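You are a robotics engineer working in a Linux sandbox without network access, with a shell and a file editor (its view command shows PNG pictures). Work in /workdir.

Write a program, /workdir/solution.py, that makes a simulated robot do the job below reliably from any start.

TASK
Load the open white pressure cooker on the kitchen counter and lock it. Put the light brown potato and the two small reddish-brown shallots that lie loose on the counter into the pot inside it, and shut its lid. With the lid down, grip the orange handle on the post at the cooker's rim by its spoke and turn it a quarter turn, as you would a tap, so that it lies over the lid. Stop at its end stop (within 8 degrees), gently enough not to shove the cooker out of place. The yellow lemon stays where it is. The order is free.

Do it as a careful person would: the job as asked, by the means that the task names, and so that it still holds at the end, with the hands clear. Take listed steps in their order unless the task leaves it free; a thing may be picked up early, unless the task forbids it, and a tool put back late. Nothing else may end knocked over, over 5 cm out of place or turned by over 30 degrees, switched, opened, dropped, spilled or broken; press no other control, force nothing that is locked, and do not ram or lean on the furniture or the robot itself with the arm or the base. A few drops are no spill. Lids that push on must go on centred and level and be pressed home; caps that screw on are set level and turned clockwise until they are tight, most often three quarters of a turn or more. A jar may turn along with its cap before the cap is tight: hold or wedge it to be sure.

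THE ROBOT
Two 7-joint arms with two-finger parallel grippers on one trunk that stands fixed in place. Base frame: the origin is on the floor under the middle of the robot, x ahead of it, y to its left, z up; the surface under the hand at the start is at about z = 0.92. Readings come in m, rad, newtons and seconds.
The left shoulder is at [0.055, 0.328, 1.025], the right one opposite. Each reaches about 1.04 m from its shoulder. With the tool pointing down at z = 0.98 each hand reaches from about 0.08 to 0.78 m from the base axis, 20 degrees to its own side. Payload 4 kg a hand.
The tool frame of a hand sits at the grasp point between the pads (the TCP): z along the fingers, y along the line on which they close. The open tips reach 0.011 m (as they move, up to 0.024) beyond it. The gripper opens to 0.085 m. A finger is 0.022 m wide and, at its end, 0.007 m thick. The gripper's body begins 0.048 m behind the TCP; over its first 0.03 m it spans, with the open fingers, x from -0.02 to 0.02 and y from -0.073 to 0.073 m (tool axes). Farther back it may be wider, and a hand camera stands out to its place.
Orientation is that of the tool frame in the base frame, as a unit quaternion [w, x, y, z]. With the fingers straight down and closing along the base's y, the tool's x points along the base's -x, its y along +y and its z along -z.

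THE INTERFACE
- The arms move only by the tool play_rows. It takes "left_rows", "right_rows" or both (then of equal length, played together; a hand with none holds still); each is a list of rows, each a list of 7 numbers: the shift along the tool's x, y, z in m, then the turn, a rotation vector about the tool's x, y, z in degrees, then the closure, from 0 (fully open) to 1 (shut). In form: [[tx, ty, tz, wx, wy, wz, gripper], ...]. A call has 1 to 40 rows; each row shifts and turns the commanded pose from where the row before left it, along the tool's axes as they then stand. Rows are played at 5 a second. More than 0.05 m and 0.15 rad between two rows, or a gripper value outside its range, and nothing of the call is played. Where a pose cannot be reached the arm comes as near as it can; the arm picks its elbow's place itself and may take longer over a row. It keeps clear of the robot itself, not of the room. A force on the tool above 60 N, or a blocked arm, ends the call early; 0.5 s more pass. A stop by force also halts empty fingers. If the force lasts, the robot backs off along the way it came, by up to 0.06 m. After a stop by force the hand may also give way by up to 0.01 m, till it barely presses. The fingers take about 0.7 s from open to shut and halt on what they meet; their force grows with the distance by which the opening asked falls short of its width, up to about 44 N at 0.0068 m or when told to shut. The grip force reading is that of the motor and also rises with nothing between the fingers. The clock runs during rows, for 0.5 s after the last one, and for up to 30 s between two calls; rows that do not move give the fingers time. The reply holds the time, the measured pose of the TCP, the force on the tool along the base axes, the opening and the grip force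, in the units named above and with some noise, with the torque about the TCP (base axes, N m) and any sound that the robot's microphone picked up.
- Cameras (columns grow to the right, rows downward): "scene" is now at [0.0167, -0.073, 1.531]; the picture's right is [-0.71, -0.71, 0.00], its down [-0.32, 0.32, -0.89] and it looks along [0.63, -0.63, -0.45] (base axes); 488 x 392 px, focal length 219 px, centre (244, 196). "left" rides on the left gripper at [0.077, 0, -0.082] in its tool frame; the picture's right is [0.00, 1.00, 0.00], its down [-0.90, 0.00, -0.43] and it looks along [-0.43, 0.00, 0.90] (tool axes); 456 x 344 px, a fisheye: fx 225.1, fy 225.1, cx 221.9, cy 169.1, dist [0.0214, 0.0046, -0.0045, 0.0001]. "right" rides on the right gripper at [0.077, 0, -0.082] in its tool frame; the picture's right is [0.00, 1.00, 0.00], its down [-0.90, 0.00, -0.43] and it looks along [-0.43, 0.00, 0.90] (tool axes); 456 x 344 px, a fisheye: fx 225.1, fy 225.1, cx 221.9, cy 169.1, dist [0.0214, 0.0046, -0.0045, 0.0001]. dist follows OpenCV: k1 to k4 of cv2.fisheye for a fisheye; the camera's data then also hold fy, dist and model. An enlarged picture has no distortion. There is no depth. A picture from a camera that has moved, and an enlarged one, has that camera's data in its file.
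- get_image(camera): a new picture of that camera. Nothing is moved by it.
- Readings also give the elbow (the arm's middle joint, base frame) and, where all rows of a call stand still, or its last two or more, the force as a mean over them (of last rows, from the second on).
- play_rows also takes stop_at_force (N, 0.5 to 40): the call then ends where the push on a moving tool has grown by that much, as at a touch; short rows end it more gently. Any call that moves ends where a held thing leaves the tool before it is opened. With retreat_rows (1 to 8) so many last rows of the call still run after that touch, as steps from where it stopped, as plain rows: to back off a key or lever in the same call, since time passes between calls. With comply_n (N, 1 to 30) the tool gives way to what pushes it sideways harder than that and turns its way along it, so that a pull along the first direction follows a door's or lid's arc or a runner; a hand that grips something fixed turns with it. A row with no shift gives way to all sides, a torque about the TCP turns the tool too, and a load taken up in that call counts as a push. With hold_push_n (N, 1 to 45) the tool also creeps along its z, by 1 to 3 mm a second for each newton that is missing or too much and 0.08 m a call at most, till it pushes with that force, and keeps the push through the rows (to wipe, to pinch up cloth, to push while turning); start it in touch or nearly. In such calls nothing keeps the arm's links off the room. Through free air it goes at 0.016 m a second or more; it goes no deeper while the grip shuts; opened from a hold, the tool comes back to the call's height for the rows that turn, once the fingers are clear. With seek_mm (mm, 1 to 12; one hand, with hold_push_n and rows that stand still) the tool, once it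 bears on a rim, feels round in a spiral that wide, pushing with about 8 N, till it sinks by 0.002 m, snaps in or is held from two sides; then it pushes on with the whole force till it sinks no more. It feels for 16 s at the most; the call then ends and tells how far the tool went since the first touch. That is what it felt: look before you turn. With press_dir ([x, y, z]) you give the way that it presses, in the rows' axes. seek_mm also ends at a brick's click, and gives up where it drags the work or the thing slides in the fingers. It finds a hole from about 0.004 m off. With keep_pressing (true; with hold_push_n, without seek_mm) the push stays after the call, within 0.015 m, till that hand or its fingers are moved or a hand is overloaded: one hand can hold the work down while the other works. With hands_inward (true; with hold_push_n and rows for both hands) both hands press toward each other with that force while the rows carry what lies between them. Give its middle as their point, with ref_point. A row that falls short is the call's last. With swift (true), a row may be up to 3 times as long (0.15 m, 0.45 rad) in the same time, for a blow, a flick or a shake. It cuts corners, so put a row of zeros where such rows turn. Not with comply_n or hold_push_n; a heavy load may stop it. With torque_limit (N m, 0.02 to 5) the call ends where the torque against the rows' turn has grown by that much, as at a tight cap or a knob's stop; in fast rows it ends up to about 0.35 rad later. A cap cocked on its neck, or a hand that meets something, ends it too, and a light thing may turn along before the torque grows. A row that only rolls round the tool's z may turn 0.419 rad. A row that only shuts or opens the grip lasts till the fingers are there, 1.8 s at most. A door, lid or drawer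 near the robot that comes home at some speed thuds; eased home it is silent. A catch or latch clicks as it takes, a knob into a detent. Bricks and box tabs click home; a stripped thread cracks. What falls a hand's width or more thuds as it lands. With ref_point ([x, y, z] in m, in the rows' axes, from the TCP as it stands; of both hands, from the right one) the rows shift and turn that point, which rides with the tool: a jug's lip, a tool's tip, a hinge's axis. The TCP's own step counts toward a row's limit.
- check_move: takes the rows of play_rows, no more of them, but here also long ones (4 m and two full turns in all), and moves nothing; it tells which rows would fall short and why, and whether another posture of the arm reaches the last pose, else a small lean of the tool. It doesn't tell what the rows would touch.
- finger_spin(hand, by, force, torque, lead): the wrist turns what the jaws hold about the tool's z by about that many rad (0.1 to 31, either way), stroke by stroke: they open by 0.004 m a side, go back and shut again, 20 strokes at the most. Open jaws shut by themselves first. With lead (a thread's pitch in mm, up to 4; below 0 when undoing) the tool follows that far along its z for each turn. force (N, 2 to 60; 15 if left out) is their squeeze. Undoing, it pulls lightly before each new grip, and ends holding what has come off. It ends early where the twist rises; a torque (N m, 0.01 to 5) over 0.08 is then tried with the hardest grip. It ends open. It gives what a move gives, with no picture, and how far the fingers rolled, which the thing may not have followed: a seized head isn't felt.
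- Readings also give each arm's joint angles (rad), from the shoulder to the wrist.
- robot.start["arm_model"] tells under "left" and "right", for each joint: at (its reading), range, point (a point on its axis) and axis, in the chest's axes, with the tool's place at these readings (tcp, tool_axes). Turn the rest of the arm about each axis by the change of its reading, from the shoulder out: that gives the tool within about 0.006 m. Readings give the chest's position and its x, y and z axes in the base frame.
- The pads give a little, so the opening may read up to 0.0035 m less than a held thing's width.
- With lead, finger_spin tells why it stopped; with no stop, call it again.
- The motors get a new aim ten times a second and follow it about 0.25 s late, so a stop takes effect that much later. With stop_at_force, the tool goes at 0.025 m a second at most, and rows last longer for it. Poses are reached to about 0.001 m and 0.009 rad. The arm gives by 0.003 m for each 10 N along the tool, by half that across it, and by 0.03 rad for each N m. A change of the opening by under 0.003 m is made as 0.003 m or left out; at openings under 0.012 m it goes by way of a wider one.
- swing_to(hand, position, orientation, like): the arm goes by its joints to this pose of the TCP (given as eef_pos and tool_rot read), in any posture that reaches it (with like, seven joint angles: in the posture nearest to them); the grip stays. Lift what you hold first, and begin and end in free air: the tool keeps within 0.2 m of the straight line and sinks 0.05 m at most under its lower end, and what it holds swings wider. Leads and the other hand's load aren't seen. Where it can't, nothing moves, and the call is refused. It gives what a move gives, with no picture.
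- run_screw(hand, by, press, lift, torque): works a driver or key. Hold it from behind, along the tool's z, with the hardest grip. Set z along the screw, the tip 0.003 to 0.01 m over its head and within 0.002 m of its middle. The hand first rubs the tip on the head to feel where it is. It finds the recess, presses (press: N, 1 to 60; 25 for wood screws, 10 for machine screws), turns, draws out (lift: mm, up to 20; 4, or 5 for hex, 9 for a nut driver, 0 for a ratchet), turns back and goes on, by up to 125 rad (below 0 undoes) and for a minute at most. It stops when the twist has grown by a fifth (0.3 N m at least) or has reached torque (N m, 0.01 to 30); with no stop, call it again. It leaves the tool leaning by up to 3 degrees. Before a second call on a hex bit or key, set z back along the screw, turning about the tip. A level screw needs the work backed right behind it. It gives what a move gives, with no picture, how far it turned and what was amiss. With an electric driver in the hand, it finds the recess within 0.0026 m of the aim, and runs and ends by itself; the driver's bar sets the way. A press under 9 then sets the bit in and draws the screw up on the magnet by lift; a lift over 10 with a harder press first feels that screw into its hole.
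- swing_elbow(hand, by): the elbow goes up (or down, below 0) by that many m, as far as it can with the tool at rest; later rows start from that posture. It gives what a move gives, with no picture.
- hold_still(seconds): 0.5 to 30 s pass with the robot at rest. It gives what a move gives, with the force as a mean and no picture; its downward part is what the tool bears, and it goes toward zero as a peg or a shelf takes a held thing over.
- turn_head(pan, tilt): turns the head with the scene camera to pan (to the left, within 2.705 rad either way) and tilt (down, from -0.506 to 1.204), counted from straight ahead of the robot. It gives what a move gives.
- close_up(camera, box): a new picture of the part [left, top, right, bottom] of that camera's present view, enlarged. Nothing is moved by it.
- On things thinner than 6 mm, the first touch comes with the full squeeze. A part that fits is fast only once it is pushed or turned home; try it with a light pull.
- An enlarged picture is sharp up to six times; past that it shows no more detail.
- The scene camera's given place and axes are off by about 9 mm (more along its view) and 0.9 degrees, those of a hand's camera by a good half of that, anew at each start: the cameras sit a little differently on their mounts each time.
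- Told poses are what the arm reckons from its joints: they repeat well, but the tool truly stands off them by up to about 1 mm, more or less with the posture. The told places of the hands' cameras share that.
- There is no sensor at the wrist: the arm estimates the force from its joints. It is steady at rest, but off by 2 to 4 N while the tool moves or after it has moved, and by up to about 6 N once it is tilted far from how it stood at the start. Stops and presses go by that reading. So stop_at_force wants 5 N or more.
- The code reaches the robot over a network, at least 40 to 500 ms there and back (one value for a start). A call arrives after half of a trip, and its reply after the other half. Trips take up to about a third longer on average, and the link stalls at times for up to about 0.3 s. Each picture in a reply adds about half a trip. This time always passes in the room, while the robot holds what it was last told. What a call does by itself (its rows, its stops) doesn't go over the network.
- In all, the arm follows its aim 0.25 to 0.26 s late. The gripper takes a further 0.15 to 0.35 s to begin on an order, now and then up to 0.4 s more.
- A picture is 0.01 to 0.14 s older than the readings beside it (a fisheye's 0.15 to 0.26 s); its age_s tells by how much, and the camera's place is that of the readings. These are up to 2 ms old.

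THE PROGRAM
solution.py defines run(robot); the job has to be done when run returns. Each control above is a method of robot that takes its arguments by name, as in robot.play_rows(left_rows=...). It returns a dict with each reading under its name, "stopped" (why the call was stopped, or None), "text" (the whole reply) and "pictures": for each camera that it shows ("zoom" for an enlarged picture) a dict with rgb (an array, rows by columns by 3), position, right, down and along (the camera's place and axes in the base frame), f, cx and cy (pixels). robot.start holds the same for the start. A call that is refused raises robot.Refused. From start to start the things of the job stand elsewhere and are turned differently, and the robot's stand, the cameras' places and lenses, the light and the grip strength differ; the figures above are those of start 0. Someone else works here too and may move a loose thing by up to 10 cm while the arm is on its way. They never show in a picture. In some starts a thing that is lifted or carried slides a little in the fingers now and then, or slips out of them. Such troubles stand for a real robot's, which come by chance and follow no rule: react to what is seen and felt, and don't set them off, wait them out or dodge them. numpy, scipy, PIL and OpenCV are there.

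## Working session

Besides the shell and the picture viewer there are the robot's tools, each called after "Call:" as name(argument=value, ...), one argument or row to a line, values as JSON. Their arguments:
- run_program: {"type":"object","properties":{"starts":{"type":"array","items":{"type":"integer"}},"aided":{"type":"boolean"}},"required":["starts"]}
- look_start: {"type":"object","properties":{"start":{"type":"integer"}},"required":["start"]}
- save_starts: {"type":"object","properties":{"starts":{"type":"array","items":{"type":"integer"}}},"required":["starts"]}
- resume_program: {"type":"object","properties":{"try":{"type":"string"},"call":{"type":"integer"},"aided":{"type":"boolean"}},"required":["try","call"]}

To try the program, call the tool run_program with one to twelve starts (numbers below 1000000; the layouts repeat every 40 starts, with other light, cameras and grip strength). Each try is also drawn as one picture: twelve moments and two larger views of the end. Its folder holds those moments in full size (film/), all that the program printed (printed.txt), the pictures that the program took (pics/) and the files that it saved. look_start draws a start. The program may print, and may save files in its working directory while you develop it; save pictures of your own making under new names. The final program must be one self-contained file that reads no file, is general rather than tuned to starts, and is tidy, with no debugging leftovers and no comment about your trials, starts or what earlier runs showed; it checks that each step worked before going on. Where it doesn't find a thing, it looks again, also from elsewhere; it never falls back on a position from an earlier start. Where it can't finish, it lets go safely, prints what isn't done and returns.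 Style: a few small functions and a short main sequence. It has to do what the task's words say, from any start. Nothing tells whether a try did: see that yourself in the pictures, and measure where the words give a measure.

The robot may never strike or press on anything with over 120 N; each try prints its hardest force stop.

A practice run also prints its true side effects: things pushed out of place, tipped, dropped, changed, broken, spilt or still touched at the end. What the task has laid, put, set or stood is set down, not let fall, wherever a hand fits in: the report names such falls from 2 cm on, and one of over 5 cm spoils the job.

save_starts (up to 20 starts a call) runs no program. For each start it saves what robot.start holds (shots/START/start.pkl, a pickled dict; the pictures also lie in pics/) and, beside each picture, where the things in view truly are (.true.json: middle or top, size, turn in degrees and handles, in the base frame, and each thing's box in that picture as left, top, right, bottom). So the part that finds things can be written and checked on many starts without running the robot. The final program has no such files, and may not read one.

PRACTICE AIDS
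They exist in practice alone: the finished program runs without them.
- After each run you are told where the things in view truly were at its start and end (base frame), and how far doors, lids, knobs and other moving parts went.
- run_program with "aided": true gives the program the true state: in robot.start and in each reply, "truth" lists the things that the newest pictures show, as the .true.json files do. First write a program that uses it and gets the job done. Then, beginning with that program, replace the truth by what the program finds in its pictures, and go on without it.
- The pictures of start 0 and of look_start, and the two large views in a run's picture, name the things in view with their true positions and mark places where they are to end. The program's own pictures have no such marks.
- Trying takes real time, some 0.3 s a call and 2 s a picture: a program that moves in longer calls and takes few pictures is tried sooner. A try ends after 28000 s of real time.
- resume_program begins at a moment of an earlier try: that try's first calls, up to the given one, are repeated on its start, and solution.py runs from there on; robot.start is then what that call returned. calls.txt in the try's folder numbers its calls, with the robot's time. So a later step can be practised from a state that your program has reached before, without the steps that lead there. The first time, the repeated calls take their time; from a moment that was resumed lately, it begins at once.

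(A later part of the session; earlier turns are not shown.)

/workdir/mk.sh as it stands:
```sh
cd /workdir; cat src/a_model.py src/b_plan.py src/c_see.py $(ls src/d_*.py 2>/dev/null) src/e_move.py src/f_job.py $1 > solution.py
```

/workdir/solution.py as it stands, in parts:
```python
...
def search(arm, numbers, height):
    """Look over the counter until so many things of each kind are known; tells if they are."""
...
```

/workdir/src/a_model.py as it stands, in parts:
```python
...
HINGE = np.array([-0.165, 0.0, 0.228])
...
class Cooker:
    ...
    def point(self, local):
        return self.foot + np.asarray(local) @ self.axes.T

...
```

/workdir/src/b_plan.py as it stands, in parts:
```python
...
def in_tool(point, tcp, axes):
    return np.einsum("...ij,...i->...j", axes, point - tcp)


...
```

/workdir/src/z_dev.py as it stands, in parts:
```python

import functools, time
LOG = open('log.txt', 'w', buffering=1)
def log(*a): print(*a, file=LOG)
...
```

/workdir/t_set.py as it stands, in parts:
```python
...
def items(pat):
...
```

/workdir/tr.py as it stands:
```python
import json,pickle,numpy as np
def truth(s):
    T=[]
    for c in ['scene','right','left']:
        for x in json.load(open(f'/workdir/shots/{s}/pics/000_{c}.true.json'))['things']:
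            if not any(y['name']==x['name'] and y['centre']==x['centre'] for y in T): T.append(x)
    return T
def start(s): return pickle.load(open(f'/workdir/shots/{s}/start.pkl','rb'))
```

Call:
run_program(
  starts=[185,186,187,188,190,192,193,194,196,198,199],
)

```text
start 185: the program ran to its end; ended at 391 s after 154 calls; force stops 0; side effects: none; picture: runs/024_start185/film.png
truly, at the start (base frame, m): potato middle [0.886, -0.311, 0.942], turned -136.0 degrees; cooker pot middle [0.601, -0.672, 1.041], turned 135.0 degrees; shallot middle [0.583, -0.171, 0.934], turned -137.0 degrees; shallot middle [0.78, -0.296, 0.934], turned 71.0 degrees; pressure cooker lid middle [0.526, -0.747, 1.304], turned to 64.9 degrees (shut 0.0, open 85.0); pressure cooker lid lock middle [0.465, -0.565, 1.183], turned to 0.0 degrees (shut 0.0, open 90.0); pressure cooker middle [0.598, -0.675, 1.032], turned 135.0 degrees; lemon middle [0.721, -0.188, 0.944]
truly, at the end (base frame, m): shallot middle [0.662, -0.699, 0.972], turned -177.0 degrees; shallot middle [0.598, -0.741, 0.972], turned 109.0 degrees; pressure cooker lid middle [0.602, -0.671, 1.161], turned to -0.0 degrees (shut 0.0, open 85.0); pressure cooker lid lock middle [0.494, -0.565, 1.183], turned to 90.0 degrees (shut 0.0, open 90.0); pressure cooker steam valve middle [0.594, -0.693, 1.199], slid to 0.0 (shut 0.0, open 0.02); rum bottle middle [0.141, -0.742, 1.496], turned 135.0 degrees; book middle [0.22, -0.828, 1.476], turned 135.0 degrees; book middle [0.241, -0.849, 1.478], turned 135.0 degrees
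truly, parts that move: pressure cooker lid turns from 0 (shut) to 85 (open) degrees: 64.9 at the start, -0 to 64.9 on the way, -0 at the end; pressure cooker lid lock turns from 0 (shut) to 90 (open) degrees: 0 at the start, 0 to 90 on the way, 90 at the end; pressure cooker programme dial turns from 0 (shut) to 210 (open) degrees: 0 at the start, 0 to 0 on the way, 0 at the end; pressure cooker start button slides from 0 (shut) to 2 (open) mm: -0 at the start, -0 to -0 on the way, -0 at the end; kitchen tap lever turns from 0 (shut) to 45 (open) degrees: 0 at the start, 0 to 0 on the way, 0 at the end; pressure cooker steam valve slides from 0 (shut) to 20 (open) mm: 0 at the start, 0 to 0 on the way, 0 at the end
The cooker is loaded, shut and locked.

start 186: the program ran to its end; ended at 375 s after 160 calls; force stops 0; side effects: none; picture: runs/024_start186/film.png
truly, at the start (base frame, m): potato middle [0.971, -0.318, 0.942], turned -175.0 degrees; cooker pot middle [0.601, -0.672, 1.041], turned 135.0 degrees; shallot middle [0.399, -0.367, 0.934], turned -141.0 degrees; shallot middle [0.533, -0.41, 0.934], turned 0.0 degrees; pressure cooker lid middle [0.526, -0.747, 1.304], turned to 64.9 degrees (shut 0.0, open 85.0); pressure cooker lid lock middle [0.465, -0.565, 1.183], turned to 0.0 degrees (shut 0.0, open 90.0); pressure cooker middle [0.598, -0.675, 1.032], turned 135.0 degrees; lemon middle [0.721, -0.188, 0.944]
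truly, at the end (base frame, m): shallot middle [0.556, -0.714, 0.972], turned 12.0 degrees; pressure cooker lid middle [0.602, -0.671, 1.161], turned to -0.0 degrees (shut 0.0, open 85.0); pressure cooker lid lock middle [0.494, -0.564, 1.183], turned to 90.0 degrees (shut 0.0, open 90.0); pressure cooker steam valve middle [0.594, -0.693, 1.199], slid to 0.0 (shut 0.0, open 0.02); rum bottle middle [0.141, -0.742, 1.496], turned 135.0 degrees
truly, parts that move: pressure cooker lid turns from 0 (shut) to 85 (open) degrees: 64.9 at the start, -0 to 64.9 on the way, -0 at the end; pressure cooker lid lock turns from 0 (shut) to 90 (open) degrees: 0 at the start, 0 to 90 on the way, 90 at the end; pressure cooker programme dial turns from 0 (shut) to 210 (open) degrees: 0 at the start, 0 to 0 on the way, 0 at the end; pressure cooker start button slides from 0 (shut) to 2 (open) mm: -0 at the start, -0 to -0 on the way, -0 at the end; stick vacuum power switch slides from 0 (shut) to 14 (open) mm: 0 at the start, 0 to 0 on the way, 0 at the end; kitchen tap lever turns from 0 (shut) to 45 (open) degrees: 0 at the start, 0 to 0 on the way, 0 at the end; kitchen tap spout turns from -35 (shut) to 35 (open) degrees: 0 at the start, 0 to 0 on the way, 0 at the end; pressure cooker steam valve slides from 0 (shut) to 20 (open) mm: 0 at the start, 0 to 0 on the way, 0 at the end
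The cooker is loaded, shut and locked.

start 187: the program ran to its end; ended at 412 s after 157 calls; force stops 0; side effects: none; picture: runs/024_start187/film.png
truly, at the start (base frame, m): potato middle [0.74, -0.345, 0.942], turned -131.0 degrees; cooker pot middle [0.566, -0.707, 1.041], turned 135.0 degrees; shallot middle [0.538, -0.29, 0.934], turned 47.0 degrees; shallot middle [0.62, -0.32, 0.934], turned -76.0 degrees; pressure cooker lid middle [0.491, -0.782, 1.304], turned to 64.9 degrees (shut 0.0, open 85.0); pressure cooker lid lock middle [0.429, -0.6, 1.183], turned to 0.0 degrees (shut 0.0, open 90.0); lemon middle [0.686, -0.224, 0.944]; pressure cooker middle [0.563, -0.71, 1.032], turned 135.0 degrees
truly, at the end (base frame, m): potato middle [0.58, -0.728, 0.981], turned -160.0 degrees; shallot middle [0.573, -0.775, 0.972], turned 139.0 degrees; shallot middle [0.51, -0.742, 0.972], turned -21.0 degrees; pressure cooker lid middle [0.566, -0.706, 1.161], turned to -0.0 degrees (shut 0.0, open 85.0); pressure cooker lid lock middle [0.459, -0.6, 1.183], turned to 90.0 degrees (shut 0.0, open 90.0); pressure cooker steam valve middle [0.559, -0.728, 1.199], slid to 0.0 (shut 0.0, open 0.02); rum bottle middle [0.106, -0.778, 1.496], turned 135.0 degrees
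truly, parts that move: pressure cooker lid turns from 0 (shut) to 85 (open) degrees: 64.9 at the start, -0 to 64.9 on the way, -0 at the end; pressure cooker lid lock turns from 0 (shut) to 90 (open) degrees: 0 at the start, 0 to 90 on the way, 90 at the end; pressure cooker programme dial turns from 0 (shut) to 210 (open) degrees: 0 at the start, 0 to 0 on the way, 0 at the end; pressure cooker start button slides from 0 (shut) to 2 (open) mm: -0 at the start, -0 to -0 on the way, -0 at the end; pressure cooker steam valve slides from 0 (shut) to 20 (open) mm: 0 at the start, 0 to 0 on the way, 0 at the end
The cooker is loaded, shut and locked.

start 188: the program ran to its end; ended at 373 s after 157 calls; force stops 0; side effects: none; picture: runs/024_start188/film.png
truly, at the start (base frame, m): potato middle [0.916, -0.248, 0.942], turned -29.0 degrees; cooker pot middle [0.601, -0.672, 1.041], turned 135.0 degrees; shallot middle [0.44, -0.469, 0.934], turned 77.0 degrees; shallot middle [0.43, -0.321, 0.934], turned -3.0 degrees; pressure cooker lid middle [0.526, -0.747, 1.304], turned to 64.9 degrees (shut 0.0, open 85.0); pressure cooker lid lock middle [0.465, -0.565, 1.183], turned to 0.0 degrees (shut 0.0, open 90.0); pressure cooker middle [0.598, -0.675, 1.032], turned 135.0 degrees; lemon middle [0.721, -0.188, 0.944]
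truly, at the end (base frame, m): shallot middle [0.552, -0.704, 0.972], turned 6.0 degrees; pressure cooker lid middle [0.602, -0.671, 1.161], turned to -0.0 degrees (shut 0.0, open 85.0); pressure cooker lid lock middle [0.494, -0.565, 1.183], turned to 90.0 degrees (shut 0.0, open 90.0); pressure cooker steam valve middle [0.594, -0.693, 1.199], slid to 0.0 (shut 0.0, open 0.02); rum bottle middle [0.141, -0.742, 1.496], turned 135.0 degrees; book middle [0.22, -0.828, 1.476], turned 135.0 degrees; book middle [0.241, -0.849, 1.478], turned 135.0 degrees
truly, parts that move: pressure cooker lid turns from 0 (shut) to 85 (open) degrees: 64.9 at the start, -0 to 64.9 on the way, -0 at the end; pressure cooker lid lock turns from 0 (shut) to 90 (open) degrees: 0 at the start, 0 to 90 on the way, 90 at the end; pressure cooker programme dial turns from 0 (shut) to 210 (open) degrees: 0 at the start, 0 to 0 on the way, 0 at the end; pressure cooker start button slides from 0 (shut) to 2 (open) mm: -0 at the start, -0 to -0 on the way, -0 at the end; kitchen tap lever turns from 0 (shut) to 45 (open) degrees: 0 at the start, 0 to 0 on the way, 0 at the end; pressure cooker steam valve slides from 0 (shut) to 20 (open) mm: 0 at the start, 0 to 0 on the way, 0 at the end
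The cooker is loaded, shut and locked.

start 190: the program ran to its end; ended at 387 s after 155 calls; force stops 0; side effects: none; picture: runs/024_start190/film.png
truly, at the start (base frame, m): potato middle [0.936, -0.249, 0.942], turned -35.0 degrees; cooker pot middle [0.601, -0.672, 1.041], turned 135.0 degrees; shallot middle [0.687, -0.25, 0.934], turned -56.0 degrees; shallot middle [0.418, -0.411, 0.934], turned 18.0 degrees; pressure cooker lid middle [0.526, -0.747, 1.304], turned to 64.9 degrees (shut 0.0, open 85.0); pressure cooker lid lock middle [0.465, -0.565, 1.183], turned to 0.0 degrees (shut 0.0, open 90.0); pressure cooker middle [0.598, -0.675, 1.032], turned 135.0 degrees; lemon middle [0.721, -0.188, 0.944]
truly, at the end (base frame, m): potato middle [0.61, -0.651, 0.98], turned -108.0 degrees; shallot middle [0.548, -0.687, 0.972], turned 1.0 degrees; pressure cooker lid middle [0.602, -0.671, 1.161], turned to -0.0 degrees (shut 0.0, open 85.0); pressure cooker lid lock middle [0.494, -0.565, 1.183], turned to 90.0 degrees (shut 0.0, open 90.0); pressure cooker steam valve middle [0.594, -0.693, 1.199], slid to 0.0 (shut 0.0, open 0.02); rum bottle middle [0.141, -0.742, 1.496], turned 135.0 degrees; book middle [0.22, -0.828, 1.476], turned 135.0 degrees
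truly, parts that move: pressure cooker lid turns from 0 (shut) to 85 (open) degrees: 64.9 at the start, -0 to 64.9 on the way, -0 at the end; pressure cooker lid lock turns from 0 (shut) to 90 (open) degrees: 0 at the start, 0 to 90 on the way, 90 at the end; pressure cooker programme dial turns from 0 (shut) to 210 (open) degrees: 0 at the start, 0 to 0 on the way, 0 at the end; pressure cooker start button slides from 0 (shut) to 2 (open) mm: -0 at the start, -0 to -0 on the way, -0 at the end; kitchen tap lever turns from 0 (shut) to 45 (open) degrees: 0 at the start, 0 to 0 on the way, 0 at the end; kitchen tap spout turns from -35 (shut) to 35 (open) degrees: 0 at the start, 0 to 0 on the way, 0 at the end; pressure cooker steam valve slides from 0 (shut) to 20 (open) mm: 0 at the start, 0 to 0 on the way, 0 at the end
The cooker is loaded, shut and locked.

start 192: the program ran to its end; ended at 388 s after 160 calls; force stops 0; side effects: none; picture: runs/024_start192/film.png
truly, at the start (base frame, m): potato middle [0.954, -0.223, 0.942], turned 58.0 degrees; cooker pot middle [0.636, -0.636, 1.041], turned 135.0 degrees; shallot middle [0.53, -0.356, 0.934], turned -87.0 degrees; shallot middle [0.7, -0.27, 0.934], turned -46.0 degrees; pressure cooker lid middle [0.561, -0.712, 1.304], turned to 64.9 degrees (shut 0.0, open 85.0); pressure cooker lid lock middle [0.5, -0.529, 1.183], turned to 0.0 degrees (shut 0.0, open 90.0); pressure cooker middle [0.634, -0.639, 1.032], turned 135.0 degrees
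truly, at the end (base frame, m): shallot middle [0.583, -0.683, 0.972], turned 7.0 degrees; shallot middle [0.698, -0.651, 0.972], turned -175.0 degrees; pressure cooker lid middle [0.637, -0.636, 1.161], turned to -0.0 degrees (shut 0.0, open 85.0); pressure cooker lid lock middle [0.529, -0.529, 1.183], turned to 90.0 degrees (shut 0.0, open 90.0); pressure cooker steam valve middle [0.629, -0.658, 1.199], slid to 0.0 (shut 0.0, open 0.02); rum bottle middle [0.177, -0.707, 1.496], turned 135.0 degrees
truly, parts that move: pressure cooker lid turns from 0 (shut) to 85 (open) degrees: 64.9 at the start, -0 to 64.9 on the way, -0 at the end; pressure cooker lid lock turns from 0 (shut) to 90 (open) degrees: 0 at the start, 0 to 90 on the way, 90 at the end; pressure cooker programme dial turns from 0 (shut) to 210 (open) degrees: 0 at the start, 0 to 0 on the way, 0 at the end; pressure cooker start button slides from 0 (shut) to 2 (open) mm: -0 at the start, -0 to -0 on the way, -0 at the end; kitchen tap lever turns from 0 (shut) to 45 (open) degrees: 0 at the start, 0 to 0 on the way, 0 at the end; pressure cooker steam valve slides from 0 (shut) to 20 (open) mm: 0 at the start, 0 to 0 on the way, 0 at the end
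The cooker is loaded, shut and locked.

start 193: the program ran to its end; ended at 403 s after 161 calls; force stops 0; side effects: none; picture: runs/024_start193/film.png
truly, at the start (base frame, m): potato middle [0.833, -0.344, 0.942], turned 91.0 degrees; cooker pot middle [0.636, -0.636, 1.041], turned 135.0 degrees; shallot middle [0.537, -0.346, 0.934], turned 40.0 degrees; shallot middle [0.641, -0.187, 0.934], turned -1.0 degrees; pressure cooker lid middle [0.561, -0.712, 1.304], turned to 64.9 degrees (shut 0.0, open 85.0); pressure cooker lid lock middle [0.5, -0.529, 1.183], turned to 0.0 degrees (shut 0.0, open 90.0); pressure cooker middle [0.634, -0.639, 1.032], turned 135.0 degrees
truly, at the end (base frame, m): potato middle [0.639, -0.617, 0.981], turned -55.0 degrees; shallot middle [0.7, -0.663, 0.972], turned -171.0 degrees; shallot middle [0.591, -0.681, 0.972], turned 17.0 degrees; pressure cooker lid middle [0.637, -0.636, 1.161], turned to -0.0 degrees (shut 0.0, open 85.0); pressure cooker lid lock middle [0.529, -0.529, 1.183], turned to 90.0 degrees (shut 0.0, open 90.0); pressure cooker steam valve middle [0.629, -0.658, 1.199], slid to 0.0 (shut 0.0, open 0.02); rum bottle middle [0.177, -0.707, 1.496], turned 135.0 degrees; book middle [0.255, -0.793, 1.476], turned 135.0 degrees
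truly, parts that move: pressure cooker lid turns from 0 (shut) to 85 (open) degrees: 64.9 at the start, -0 to 64.9 on the way, -0 at the end; pressure cooker lid lock turns from 0 (shut) to 90 (open) degrees: 0 at the start, 0 to 90 on the way, 90 at the end; pressure cooker programme dial turns from 0 (shut) to 210 (open) degrees: 0 at the start, 0 to 0 on the way, 0 at the end; pressure cooker start button slides from 0 (shut) to 2 (open) mm: -0 at the start, -0 to -0 on the way, -0 at the end; pressure cooker steam valve slides from 0 (shut) to 20 (open) mm: 0 at the start, 0 to 0 on the way, 0 at the end
The cooker is loaded, shut and locked.

start 194: the program ran to its end; ended at 404 s after 155 calls; force stops 0; side effects: none; picture: runs/024_start194/film.png
truly, at the start (base frame, m): potato middle [0.791, -0.28, 0.942], turned 60.0 degrees; cooker pot middle [0.566, -0.707, 1.041], turned 135.0 degrees; shallot middle [0.615, -0.17, 0.934], turned 91.0 degrees; shallot middle [0.639, -0.311, 0.934], turned 54.0 degrees; pressure cooker lid middle [0.491, -0.782, 1.304], turned to 64.9 degrees (shut 0.0, open 85.0); pressure cooker lid lock middle [0.429, -0.6, 1.183], turned to 0.0 degrees (shut 0.0, open 90.0); lemon middle [0.686, -0.224, 0.944]; pressure cooker middle [0.563, -0.71, 1.032], turned 135.0 degrees
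truly, at the end (base frame, m): potato middle [0.562, -0.691, 0.981], turned -112.0 degrees; shallot middle [0.615, -0.745, 0.972], turned 17.0 degrees; shallot middle [0.562, -0.768, 0.972], turned 108.0 degrees; pressure cooker lid middle [0.566, -0.706, 1.161], turned to -0.0 degrees (shut 0.0, open 85.0); pressure cooker lid lock middle [0.459, -0.6, 1.183], turned to 90.0 degrees (shut 0.0, open 90.0); pressure cooker steam valve middle [0.559, -0.728, 1.199], slid to 0.0 (shut 0.0, open 0.02)
truly, parts that move: pressure cooker lid turns from 0 (shut) to 85 (open) degrees: 64.9 at the start, -0 to 64.9 on the way, -0 at the end; pressure cooker lid lock turns from 0 (shut) to 90 (open) degrees: 0 at the start, 0 to 90 on the way, 90 at the end; pressure cooker programme dial turns from 0 (shut) to 210 (open) degrees: 0 at the start, 0 to 0 on the way, 0 at the end; pressure cooker start button slides from 0 (shut) to 2 (open) mm: -0 at the start, -0 to -0 on the way, -0 at the end; pressure cooker steam valve slides from 0 (shut) to 20 (open) mm: 0 at the start, 0 to 0 on the way, 0 at the end
The cooker is loaded, shut and locked.

start 196: the program ran to its end; ended at 378 s after 150 calls; force stops 0; side effects: none; picture: runs/024_start196/film.png
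truly, at the start (base frame, m): potato middle [0.859, -0.334, 0.942], turned 123.0 degrees; cooker pot middle [0.601, -0.672, 1.041], turned 135.0 degrees; shallot middle [0.437, -0.479, 0.934], turned 17.0 degrees; shallot middle [0.696, -0.344, 0.934], turned -151.0 degrees; pressure cooker lid middle [0.526, -0.747, 1.304], turned to 64.9 degrees (shut 0.0, open 85.0); pressure cooker lid lock middle [0.465, -0.565, 1.183], turned to 0.0 degrees (shut 0.0, open 90.0); pressure cooker middle [0.598, -0.675, 1.032], turned 135.0 degrees; lemon middle [0.721, -0.188, 0.944]
truly, at the end (base frame, m): potato middle [0.59, -0.663, 0.98], turned -25.0 degrees; shallot middle [0.643, -0.708, 0.972], turned 68.0 degrees; pressure cooker lid middle [0.602, -0.671, 1.161], turned to -0.0 degrees (shut 0.0, open 85.0); pressure cooker lid lock middle [0.494, -0.565, 1.183], turned to 90.0 degrees (shut 0.0, open 90.0); pressure cooker steam valve middle [0.594, -0.693, 1.199], slid to 0.0 (shut 0.0, open 0.02); rum bottle middle [0.141, -0.742, 1.496], turned 135.0 degrees
truly, parts that move: pressure cooker lid turns from 0 (shut) to 85 (open) degrees: 64.9 at the start, -0 to 64.9 on the way, -0 at the end; pressure cooker lid lock turns from 0 (shut) to 90 (open) degrees: 0 at the start, 0 to 90 on the way, 90 at the end; pressure cooker programme dial turns from 0 (shut) to 210 (open) degrees: 0 at the start, 0 to 0 on the way, 0 at the end; pressure cooker start button slides from 0 (shut) to 2 (open) mm: -0 at the start, -0 to -0 on the way, -0 at the end; pressure cooker steam valve slides from 0 (shut) to 20 (open) mm: 0 at the start, 0 to 0 on the way, 0 at the end
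The cooker is loaded, shut and locked.

start 198: the program ran to its end; ended at 344 s after 144 calls; force stops 0; side effects: none; picture: runs/024_start198/film.png
truly, at the start (base frame, m): potato middle [0.862, -0.253, 0.942], turned 125.0 degrees; cooker pot middle [0.601, -0.742, 1.041], turned 135.0 degrees; shallot middle [0.793, -0.395, 0.934], turned 156.0 degrees; shallot middle [0.684, -0.167, 0.934], turned -20.0 degrees; pressure cooker lid middle [0.526, -0.818, 1.304], turned to 64.9 degrees (shut 0.0, open 85.0); pressure cooker lid lock middle [0.465, -0.635, 1.183], turned to 0.0 degrees (shut 0.0, open 90.0); lemon middle [0.721, -0.259, 0.944]
truly, at the end (base frame, m): shallot middle [0.663, -0.747, 0.972], turned 21.0 degrees; shallot middle [0.564, -0.797, 0.972], turned 16.0 degrees; pressure cooker lid middle [0.602, -0.742, 1.161], turned to -0.0 degrees (shut 0.0, open 85.0); pressure cooker lid lock middle [0.494, -0.635, 1.183], turned to 90.0 degrees (shut 0.0, open 90.0); pressure cooker steam valve middle [0.594, -0.763, 1.199], slid to 0.0 (shut 0.0, open 0.02); rum bottle middle [0.141, -0.813, 1.496], turned 135.0 degrees
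truly, parts that move: pressure cooker lid turns from 0 (shut) to 85 (open) degrees: 64.9 at the start, -0 to 64.9 on the way, -0 at the end; pressure cooker lid lock turns from 0 (shut) to 90 (open) degrees: 0 at the start, 0 to 90 on the way, 90 at the end; pressure cooker programme dial turns from 0 (shut) to 210 (open) degrees: 0 at the start, 0 to 0 on the way, 0 at the end; pressure cooker start button slides from 0 (shut) to 2 (open) mm: -0 at the start, -0 to -0 on the way, -0 at the end; kitchen tap lever turns from 0 (shut) to 45 (open) degrees: 0 at the start, 0 to 0 on the way, 0 at the end; pressure cooker steam valve slides from 0 (shut) to 20 (open) mm: 0 at the start, 0 to 0 on the way, 0 at the end
The cooker is loaded, shut and locked.

start 199: the program ran to its end; ended at 372 s after 154 calls; force stops 0; side effects: none; picture: runs/024_start199/film.png
truly, at the start (base frame, m): potato middle [0.892, -0.303, 0.942], turned 121.0 degrees; cooker pot middle [0.601, -0.672, 1.041], turned 135.0 degrees; shallot middle [0.591, -0.322, 0.934], turned -2.0 degrees; shallot middle [0.449, -0.305, 0.934], turned -12.0 degrees; pressure cooker lid middle [0.526, -0.747, 1.304], turned to 64.9 degrees (shut 0.0, open 85.0); pressure cooker lid lock middle [0.465, -0.565, 1.183], turned to 0.0 degrees (shut 0.0, open 90.0); pressure cooker middle [0.598, -0.675, 1.032], turned 135.0 degrees; lemon middle [0.721, -0.188, 0.944]
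truly, at the end (base frame, m): potato middle [0.601, -0.638, 0.98], turned 101.0 degrees; shallot middle [0.663, -0.69, 0.972], turned -170.0 degrees; shallot middle [0.562, -0.716, 0.972], turned 28.0 degrees; pressure cooker lid middle [0.602, -0.671, 1.161], turned to -0.0 degrees (shut 0.0, open 85.0); pressure cooker lid lock middle [0.494, -0.565, 1.183], turned to 90.0 degrees (shut 0.0, open 90.0); pressure cooker steam valve middle [0.594, -0.693, 1.199], slid to 0.0 (shut 0.0, open 0.02); rum bottle middle [0.141, -0.742, 1.496], turned 135.0 degrees
truly, parts that move: pressure cooker lid turns from 0 (shut) to 85 (open) degrees: 64.9 at the start, -0 to 64.9 on the way, -0 at the end; pressure cooker lid lock turns from 0 (shut) to 90 (open) degrees: 0 at the start, 0 to 90 on the way, 90 at the end; pressure cooker programme dial turns from 0 (shut) to 210 (open) degrees: 0 at the start, 0 to 0 on the way, 0 at the end; pressure cooker start button slides from 0 (shut) to 2 (open) mm: -0 at the start, -0 to -0 on the way, -0 at the end; kitchen tap lever turns from 0 (shut) to 45 (open) degrees: 0 at the start, 0 to 0 on the way, 0 at the end; pressure cooker steam valve slides from 0 (shut) to 20 (open) mm: 0 at the start, 0 to 0 on the way, 0 at the end
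The cooker is loaded, shut and locked.
```

```bash
cd /workdir; ls runs | tail -12 | tr '\n' ' '; echo; python3 dg.py 024 | sed 's/ yaw -\?0 roll -\?0//; s/ \[[^]]*\] gap/ gap/' | cut -c1-220
```

```text
023_start128 024_start185 024_start186 024_start187 024_start188 024_start190 024_start192 024_start193 024_start194 024_start196 024_start198 024_start199 
024_start185 Fmax 14 SPOT f320 lid64.5/0.66 
  sha(0.585,-0.174,41;0.88) tilt 1 gap 0.261 f23 set z0.986 f67 pot[s.99] 
  sha(0.775,-0.297,58;0.90) yaw -1 roll 0 tilt 19 gap 0.110 f36 set z0.989 f67 pot[s.99 s.99] 
  pot(0.885,-0.308,39;0.93) yaw -1 roll 1 tilt 36 gap 0.078 f50 set z0.992 f69 pot[s.99 s.99 p.99] 
   !! #125 t326 play_ n34 {'stop_at_force': 14} p[ 0.6718 -0.5966  1.2279] F[-3.  5. 13.] T[ 0.  -0.4  0.1] w0.0140  heard: thud
   lid-0.5/0.51 f14/45/0 [F8] f13/45/91
024_start186 Fmax 11 SPOT f322 lid64.5/0.70 
  sha(0.536,-0.406,6;0.91) tilt 0 gap 0.037 f24 set z0.991 f67 pot[s.93] 
  sha(0.400,-0.367,47;0.82) tilt 0 gap 0.102 f34 set z0.989 f73 pot[s.99 s.95] 
  pot(0.976,-0.314,-4;0.95) tilt 48 gap 0.158 f34 set z0.993 f68 pot[s.98 s.95 p.99] [F11] lid0.0/0.54 f16/46/0 [F6] f16/46/90
024_start187 Fmax 9 SPOT f332 lid64.7/0.71 
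  sha(0.622,-0.320,111;0.89) tilt 0 gap 0.084 f40 set z0.989 f72 pot[s.95] 
  sha(0.540,-0.291,34;0.85) tilt 0 gap 0.119 f40 set z0.988 f70 pot[s.96 s.95] 
  pot(0.736,-0.339,56;0.86) tilt 21 gap 0.059 !! pick -> False 
  pot(0.742,-0.346,41;0.90) tilt 19 gap 0.066 f24 set z0.995 f73 pot[s.93 s.96 p.98] [F9] lid-0.5/0.56 f16/46/0 [F8] f16/46/90
024_start188 Fmax 8 SPOT f309 lid64.7/0.70 
  sha(0.433,-0.322,-2;0.91) tilt 0 gap 0.133 f18 set z0.988 f67 pot[s.94] 
  sha(0.442,-0.469,73;0.87) yaw -1 roll 0 tilt 2 gap 0.021 f23 set z0.988 f68 pot[s.99 s.95] 
  pot(0.914,-0.245,150;0.91) yaw -2 roll -1 tilt 43 gap 0.241 f43 set z0.992 f72 pot[s.99 s.95 p.99] [F8] lid-0.2/0.56 f14/46/0 [F8] f13/46/91
024_start190 Fmax 9 SPOT f315 lid64.5/0.66 
  sha(0.421,-0.409,15;0.90) tilt 0 gap 0.054 f15 set z0.989 f67 pot[s.98] 
  sha(0.690,-0.248,124;0.84) yaw 8 roll -3 tilt 3 gap 0.169 f46 set z0.989 f71 pot[s.92 s.99] 
  pot(0.931,-0.248,159;0.88) yaw -1 roll -1 tilt 43 gap 0.227 f46 set z0.991 f70 pot[s.92 s.98 p.98] [F9] lid-0.2/0.55 f16/46/0 [F8] f16/46/90
024_start192 Fmax 9 SPOT f321 lid64.7/0.69 
  sha(0.704,-0.269,133;0.90) tilt 8 gap 0.142 f25 set z0.988 f67 pot[s.96] 
  sha(0.534,-0.354,107;0.85) tilt 0 gap 0.036 f23 set z0.988 f67 pot[s.97 s.98] 
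  pot(0.945,-0.227,45;0.92) yaw -4 roll 2 tilt 51 gap 0.034 f44 set z0.995 f69 pot[s.97 s.96 p.97] [F9] lid0.0/0.52 f16/46/0 [F5] f16/46/90
024_start193 Fmax 10 SPOT f328 lid64.7/0.68 
  sha(0.645,-0.187,-2;0.89) tilt 2 gap 0.217 f30 set z0.988 f67 pot[s.95] 
  sha(0.541,-0.343,34;0.87) tilt 0 gap 0.077 f22 set z0.987 f67 pot[s.98 s.95] 
  pot(0.833,-0.343,81;0.92) yaw -11 roll 11 tilt 28 gap 0.020 f46 set z0.996 f68 pot[s.98 s.94 p.99] [F10] lid-0.2/0.53 f15/45/0 [F6] f13/45/91
024_start194 Fmax 9 SPOT f333 lid64.5/0.77 
  sha(0.640,-0.311,49;0.90) yaw -1 roll -0 tilt 3 gap 0.073 f39 set z0.988 f67 pot[s.97] 
  sha(0.616,-0.171,84;0.86) yaw -0 roll -1 tilt 15 gap 0.068 f19 set z0.989 f71 pot[s.98 s.99] 
  pot(0.784,-0.281,47;0.97) yaw -1 roll 0 tilt 30 gap 0.052 f56 set z0.989 f69 pot[s.98 s.98 p.98] 
   !! #123 t329 play_ n34 {'stop_at_force': 14} p[ 0.6343 -0.631   1.2269] F[-6. -6.  4.] T[-0.1  0.   1.2] w0.0140  heard: thud
   lid-0.2/0.58 f16/46/0 [F7] f16/46/90
024_start196 Fmax 11 SPOT f335 lid64.2/0.66 
  sha(0.438,-0.479,17;0.89) yaw -1 roll 0 tilt 21 gap 0.019 f22 set z0.988 f67 pot[s.98] 
  sha(0.696,-0.344,30;0.80) yaw -1 roll -0 tilt 7 gap 0.020 f41 set z0.990 f69 pot[s.99 s.97] 
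  pot(0.852,-0.336,107;0.95) yaw 9 roll 6 tilt 43 gap 0.165 f31 set z0.994 f70 pot[s.99 s.98 p1.00] [F11] lid-0.5/0.52 f16/46/0 [F4] f16/46/90
024_start198 Fmax 5 SPOT f328 lid64.2/0.64 
  sha(0.686,-0.169,-6;0.89) tilt 10 gap 0.344 f34 set z0.989 f67 pot[s.96] 
  sha(0.792,-0.393,141;0.89) yaw -1 roll -0 tilt 16 gap 0.148 f22 set z0.988 f69 pot[s.98 s.94] 
  pot(0.864,-0.259,114;0.96) yaw -10 roll -6 tilt 46 gap 0.303 f46 set z0.997 f70 pot[s.98 s.97 p.97] [F5] lid-0.2/0.57 f16/46/0 [F5] f16/46/90
024_start199 Fmax 11 SPOT f312 lid64.7/0.72 
  sha(0.450,-0.305,-9;0.94) tilt 0 gap 0.145 f25 set z0.986 f67 pot[s.96] 
  sha(0.592,-0.320,-2;0.90) tilt 0 gap 0.116 f20 set z0.987 f74 pot[s.95 s.99] 
  pot(0.890,-0.302,105;0.95) yaw -18 roll -8 tilt 51 gap 0.200 f46 set z1.001 f69 pot[s.96 s.99 p.98] [F11] lid-0.2/0.54 f16/46/0 #144:F11 [F4] f16/46/90
```

```bash
cd /workdir && grep -n '^#12[0-5] ' runs/024_start194/log.txt | cut -c1-200; sed -n 120,125p runs/024_start194/calls.txt; python3 mkres.py 024_start194 194 2>&1 | tail -3; cat mkres.py; cat src/z_res.py src/z_t2.py
```

```text
51:#120 t312 play_ n5 {'stop_at_force': 8} p[ 0.4754 -0.7898  1.4237] F[-1. -2.  0.] T[-0.2 -0.   0.9] w0.0452 
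52:#121 t314 play_ n2  p[ 0.475  -0.7898  1.4237] F[-4. -0. -0.] T[-0.1 -0.1  0.7] w0.0140 
54:#122 t322 play_ n36  p[ 0.6298 -0.6355  1.2467] F[-6. -4. -0.] T[-0.   0.1  0.8] w0.0140 
55:#123 t329 play_ n34 {'stop_at_force': 14} p[ 0.6343 -0.631   1.2269] F[-6. -6.  4.] T[-0.1  0.   1.2] w0.0140  heard: thud
56:#124 t332 play_ n2  p[ 0.6343 -0.631   1.2269] F[-2. -3. -2.] T[-0.2 -0.1  1. ] w0.0452 
57:#125 t334 play_ n5  p[ 0.6206 -0.5677  1.2501] F[-2. -2. -1.] T[-0.  -0.1  0.7] w0.0452 
120 312.1 s play_rows
121 313.8 s play_rows
122 321.8 s play_rows
123 329.3 s play_rows
124 331.7 s play_rows
125 333.5 s play_rows
    def start(s): return pickle.load(open(f'/workdir/shots/{s}/start.pkl','rb'))
                                     ~~~~^^^^^^^^^^^^^^^^^^^^^^^^^^^^^^^^^^^^^^
FileNotFoundError: [Errno 2] No such file or directory: '/workdir/shots/194/start.pkl'
# usage: mkres.py run_folder start  -> src/z_res.py with resume(robot) that rebuilds the Arm
import sys,re; from tr import *
run,s=sys.argv[1],int(sys.argv[2]); st=start(s)
keep={k:st[k] for k in('arm_model','chest position','right_eef_pos','head pan, tilt')}
keep=json.loads(json.dumps(keep,default=lambda a:np.asarray(a).tolist()))
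import os
if os.path.exists(f'runs/{run}/log.txt'):
    line=[l for l in open(f'runs/{run}/log.txt') if l.startswith('fit_cooker')][0]
    n=[float(x) for x in re.findall(r'-?\d+\.\d*',line)]; n[3]=n[3]*3.14159265/180
else:
    line=[l for l in open(f'runs/{run}/printed.txt') if l.startswith('cooker')][0]
    n=[float(x) for x in re.findall(r'-?\d+\.\d*',line.replace('float64',''))]
open('src/z_res.py','w').write(f'''

def resume(robot, lid):
    np.set_printoptions(precision=4,suppress=True,linewidth=200)
    r=Logged(robot); now=robot.start; r.start={{**now,**{keep!r}}}
    arm=Arm(r); arm.state=robot.hold_still(seconds=0.5); arm.mount=np.array({n[-6:]})
    arm.plan.cooker=Cooker(np.array({n[:3]}),{n[3]},np.radians(lid)); arm.closure=1-arm.opening/0.085
    return arm
''')


def resume(robot, lid):
    np.set_printoptions(precision=4,suppress=True,linewidth=200)
    r=Logged(robot); now=robot.start; r.start={**now,**{'arm_model': {'left': {'at': [-1.90503, -0.36826, -1.34792, 1.56888, -0.35901, 1.64951, -2.59967], 'range': [[-3.05433, 3.05433], [-2.19911, 2.19911], [-3.05433, 3.05433], [0.03491, 2.53073], [-3.05433, 3.05433], [-2.04204, 2.04204], [-3.05433, 3.05433]], 'point': [[0.06, 0.33, -0.1284], [0.0549, 0.3282, 0.0], [0.0737, 0.2546, 0.1963], [0.1018, 0.178, 0.3903], [0.283, 0.2801, 0.405], [0.3736, 0.3344, 0.4136], [0.374, 0.3347, 0.2462]], 'axis': [[0.0, 0.0, -1.0], [-0.9447, -0.328, 0.0], [0.1181, -0.3401, 0.9329], [-0.5072, 0.787, 0.3512], [0.8539, 0.514, 0.0814], [-0.5158, 0.8567, 0.001], [0.0019, 0.0023, -1.0]], 'slides': [False, False, False, False, False, False, False], 'tcp': [0.3743, 0.335, 0.1041], 'tool_axes': [[-1.0, 0.0, -0.0019], [0.0, 1.0, 0.0023], [0.0019, 0.0023, -1.0]]}, 'right': {'at': [2.03645, -0.73269, 1.0472, 1.62159, 0.65345, 1.87117, 2.23524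], 'range': [[-3.05433, 3.05433], [-2.19911, 2.19911], [-3.05433, 3.05433], [0.03491, 2.53073], [-3.05433, 3.05433], [-2.04204, 2.04204], [-3.05433, 3.05433]], 'point': [[0.06, -0.33, -0.1284], [0.0648, -0.3276, 0.0], [0.1337, -0.4504, 0.1564], [0.1922, -0.5739, 0.3165], [0.3106, -0.4153, 0.3819], [0.3731, -0.3357, 0.4133], [0.3732, -0.3357, 0.2459]], 'axis': [[0.0, 0.0, 1.0], [-0.8935, -0.449, 0.0], [-0.3003, 0.5976, -0.7434], [-0.7358, 0.3508, 0.5792], [-0.5909, -0.7504, -0.2962], [-0.7853, 0.6191, -0.0018], [-0.0016, 0.0008, 1.0]], 'slides': [False, False, False, False, False, False, False], 'tcp': [0.3735, -0.3359, 0.1038], 'tool_axes': [[-1.0, 0.0033, -0.0016], [0.0033, 1.0, -0.0008], [0.0016, -0.0008, -1.0]]}}, 'chest position': [-0.0, 0.0001, 1.0248], 'right_eef_pos': [0.3737, -0.3358, 1.1286], 'head pan, tilt': [-0.681, 0.511]}}
    arm=Arm(r); arm.state=robot.hold_still(seconds=0.5); arm.mount=np.array([-0.0065, -0.0056, -0.0048, -0.0103, 0.0091, 0.0106])
    arm.plan.cooker=Cooker(np.array([0.5631, -0.7101, 0.9203]),0.7859217612750001,np.radians(lid)); arm.closure=1-arm.opening/0.085
    return arm


def run(robot):
    arm=resume(robot,64.0)
    shut_lid(arm)
    lock_lid(arm)
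```

```bash
cd /workdir && grep -m1 fit_cooker runs/024_start194/log.txt; cat > src/z_thud.py <<'EOF'


def run(robot):
    np.set_printoptions(precision=4, suppress=True, linewidth=200)
    cooker = Cooker(np.array([0.5657, -0.7071, 0.92]), np.pi / 4)
    s = robot.start
    axes = Rotation.from_quat(np.roll(s["right_tool_rot"], -1)).as_matrix()
    pivot = in_tool(cooker.point(HINGE), np.array(s["right_eef_pos"]), axes)
    row = [0, 0, 0, *map(float, np.degrees(0.003) * (cooker.axes @ Y) @ axes), 1.0]
    for k in range(12):
        s = robot.play_rows(right_rows=[row] * 3, ref_point=pivot.tolist(), stop_at_force=14)
        lid = [t for t in s.get("truth", []) if t["name"] == "pressure cooker lid"]
        print(k, np.array(s["right_eef_pos"]), np.round(s["right_ft_force"], 1), s["stopped"], [l for l in s["text"].split("\n") if "heard" in l], [{k: v for k, v in t.items() if k in ("at", "angle", "joint", "moves", "turned_to")} or str(t)[-150:] for t in lid])
        if s["stopped"]: break
EOF
sh mk.sh src/z_thud.py
```

```text
fit_cooker -> C(0.5656,-0.7061,0.9201,yaw 45.30,lid 60.00,lock 0.00) [ 0.0041  0.0007  0.0061  0.0023 -0.0013  0.0101] 333
```

Call:
resume_program(
  try="024_start194",
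  call=122,
  aided=true,
)

```text
start 194: the program ran to its end; ended at 338 s after 12 calls; force stops 0; side effects: cooker lid is still touched; picture: runs/025_start194/film.png
truly, at the start (base frame, m): potato middle [0.791, -0.28, 0.942], turned 60.0 degrees; cooker pot middle [0.566, -0.707, 1.041], turned 135.0 degrees; shallot middle [0.615, -0.17, 0.934], turned 91.0 degrees; shallot middle [0.639, -0.311, 0.934], turned 54.0 degrees; pressure cooker lid middle [0.491, -0.782, 1.304], turned to 64.9 degrees (shut 0.0, open 85.0); pressure cooker lid lock middle [0.429, -0.6, 1.183], turned to 0.0 degrees (shut 0.0, open 90.0); lemon middle [0.686, -0.224, 0.944]; pressure cooker middle [0.563, -0.71, 1.032], turned 135.0 degrees
truly, at the end (base frame, m): potato middle [0.562, -0.691, 0.981], turned -112.0 degrees; shallot middle [0.615, -0.746, 0.972], turned 17.0 degrees; shallot middle [0.562, -0.768, 0.972], turned 108.0 degrees; pressure cooker lid middle [0.566, -0.706, 1.161], turned to -0.0 degrees (shut 0.0, open 85.0); pressure cooker lid lock middle [0.43, -0.6, 1.183], turned to 0.0 degrees (shut 0.0, open 90.0); pressure cooker steam valve middle [0.559, -0.728, 1.199], slid to 0.0 (shut 0.0, open 0.02); pressure cooker programme dial middle [0.697, -0.576, 1.045], turned to 0.0 degrees (shut 0.0, open 210.0); pressure cooker middle [0.563, -0.71, 1.032], turned 135.0 degrees; pressure cooker start button middle [0.688, -0.584, 0.998], slid to -0.0 (shut 0.0, open 0.002)
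truly, parts that move: pressure cooker lid turns from 0 (shut) to 85 (open) degrees: 64.9 at the start, -0 to 64.9 on the way, -0 at the end; pressure cooker lid lock turns from 0 (shut) to 90 (open) degrees: 0 at the start, 0 to 0 on the way, 0 at the end; pressure cooker steam valve slides from 0 (shut) to 20 (open) mm: 0 at the start, 0 to 0 on the way, 0 at the end; pressure cooker programme dial turns from 0 (shut) to 210 (open) degrees: 0 at the start, 0 to 0 on the way, 0 at the end; pressure cooker start button slides from 0 (shut) to 2 (open) mm: -0 at the start, -0 to -0 on the way, -0 at the end
0 [ 0.63   -0.6351  1.2452] [-2.8 -5.  -0.2] None [] [{'moves': 'turns'}]
1 [ 0.6304 -0.6349  1.244 ] [-5.9 -3.8 -0.7] None [] [{'moves': 'turns'}]
2 [ 0.6316 -0.6337  1.2401] [ 0.1 -6.  -1. ] None [] [{'moves': 'turns'}]
3 [ 0.6318 -0.6335  1.2397] [-5.1 -3.4 -1. ] None [] [{'moves': 'turns'}]
4 [ 0.6327 -0.6327  1.2351] [-5.5 -2.5 -1.4] None [] [{'moves': 'turns'}]
5 [ 0.6329 -0.6323  1.234 ] [-5.1 -4.1 -1.5] None [] [{'moves': 'turns'}]
6 [ 0.6335 -0.6318  1.2311] [-7.1 -1.9 -1.3] None [] [{'moves': 'turns'}]
7 [ 0.6343 -0.6309  1.228 ] [-5.7 -2.3 -1.4] None [] [{'moves': 'turns'}]
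8 [ 0.6343 -0.6308  1.227 ] [-7.2 -1.7 -0.7] None [] [{'moves': 'turns'}]
9 [ 0.6343 -0.6308  1.227 ] [-7.1 -1.9  1.7] None [] [{'moves': 'turns'}]
10 [ 0.6342 -0.6309  1.2268] [-2.8 -5.3  4.7] None [] [{'moves': 'turns'}]
11 [ 0.6343 -0.6309  1.2267] [-5.4 -4.8  6.6] None [] [{'moves': 'turns'}]
```

```bash
cd /workdir && python3 - <<'EOF'
from tr import *; import glob,re
worst=[]
for f in sorted(glob.glob('runs/0[12][0-9]_*/log.txt')):
    if re.search('021_|023_|025_',f): continue
    s=int(f.split('start')[1].split('/')[0]); T=truth(s%40); pot=[x for x in T if x['name']=='cooker pot'][0]
    P={'sha':[x['centre'][:2] for x in T if x['name']=='shallot'],'pot':[x['centre'][:2] for x in T if x['name']=='potato'],'lem':[np.array(pot['centre'][:2])+[0.12,0.483]]}
    for l in open(f):
        if l.startswith('things_on_counter'):
            for k,x,y,sc in re.findall(r'(\w{3})\(([-\d.]+),([-\d.]+),[-\d]+;([\d.]+)\)',l):
                if float(sc)>0.85 and P[k]: worst.append((round(min(np.hypot(float(x)-p[0],float(y)-p[1]) for p in P[k]),3),f,k,sc))
        if l.startswith('#') and re.search('left the|leaves|slip|lost',l): print(f,l[:200])
print(len(worst),sorted(worst)[-4:])
EOF
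sed -i '/^from collections import Counter$/d' src/a_model.py; sed -i 's/^import functools, time$/import functools, time\nfrom collections import Counter/' src/z_dev.py; sh mk.sh ""; wc solution.py; awk 'length>105{print FILENAME":"NR": "length}' solution.py; awk 'length>100' solution.py | wc -l; python3 -m pyflakes solution.py 2>&1 | head; python3 - <<'EOF'
import ast,re
s=open('/workdir/solution.py').read(); t=ast.parse(s)
names=set()
for n in ast.walk(t):
    if isinstance(n,(ast.FunctionDef,ast.ClassDef)): names.add(n.name)
for n in t.body:
    if isinstance(n,ast.Assign):
        for x in ast.walk(n.targets[0]):
            if isinstance(x,ast.Name): names.add(x.id)
print('used once:',[n for n in names if len(re.findall(r'\b'+n+r'\b',s))<2])
print(sorted([(n.end_lineno-n.lineno+1,n.name) for n in ast.walk(t) if isinstance(n,ast.FunctionDef)])[-8:])
print([ (n.name) for n in ast.walk(t) if isinstance(n,ast.FunctionDef) and not ast.get_docstring(n)])
EOF
grep -n '^# ---' solution.py
```

```text
382 [(np.float64(0.011), 'runs/022_start128/log.txt', 'pot', '0.97'), (np.float64(0.012), 'runs/020_start50/log.txt', 'pot', '0.89'), (np.float64(0.016), 'runs/016_start37/log.txt', 'pot', '0.88'), (np.float64(0.017), 'runs/014_start4/log.txt', 'lem', '0.96')]
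 1018  5294 46204 solution.py
solution.py:365: 106
solution.py:556: 108
solution.py:616: 106
17
python3.13: No module named pyflakes
used once: []
[(21, 'lid_sweep'), (22, 'grasp'), (23, 'minimise'), (25, 'pick'), (25, 'stow'), (26, 'fit_cooker'), (27, 'route'), (29, 'find_things')]
['norm', 'unit', 'shortfall', 'in_tool', 'sample', 'circle', 'things_on_counter', 'things_in_pot', 'of_kind', 'load_pot', 'shut_lid', 'lock_lid', 'clear_hand', 'run', 'length', 'width', 'jaw_opening', 'balls', 'distance', 'axes', 'point', 'lid_frame', 'lock_frame', 'lock_distance', 'lid_distance', 'distance', 'residuals', '__init__', '__init__', '__init__', 'pixels', 'rays', 'on_level', 'orangeness', 'adjusted', 'errors', '__init__', 'posture', 'opening', 'pose', 'poses', 'open_to', 'back_off', 'look_from', 'view', 'enough', 'free_terms', 'terms', 'corners', 'terms', 'is_free', 'aims', 'hindrances', 'aims', 'hindrances', 'aims', 'hindrances', 'aims', 'hindrances', 'aims', 'hindrances']
42:# ---------------------------------------------------------------- geometry
153:# ---------------------------------------------------------------- arm model and planning
418:# ---------------------------------------------------------------- seeing
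656:# ---------------------------------------------------------------- moving
769:# ---------------------------------------------------------------- finding the cooker and the things
858:# ---------------------------------------------------------------- the job
```

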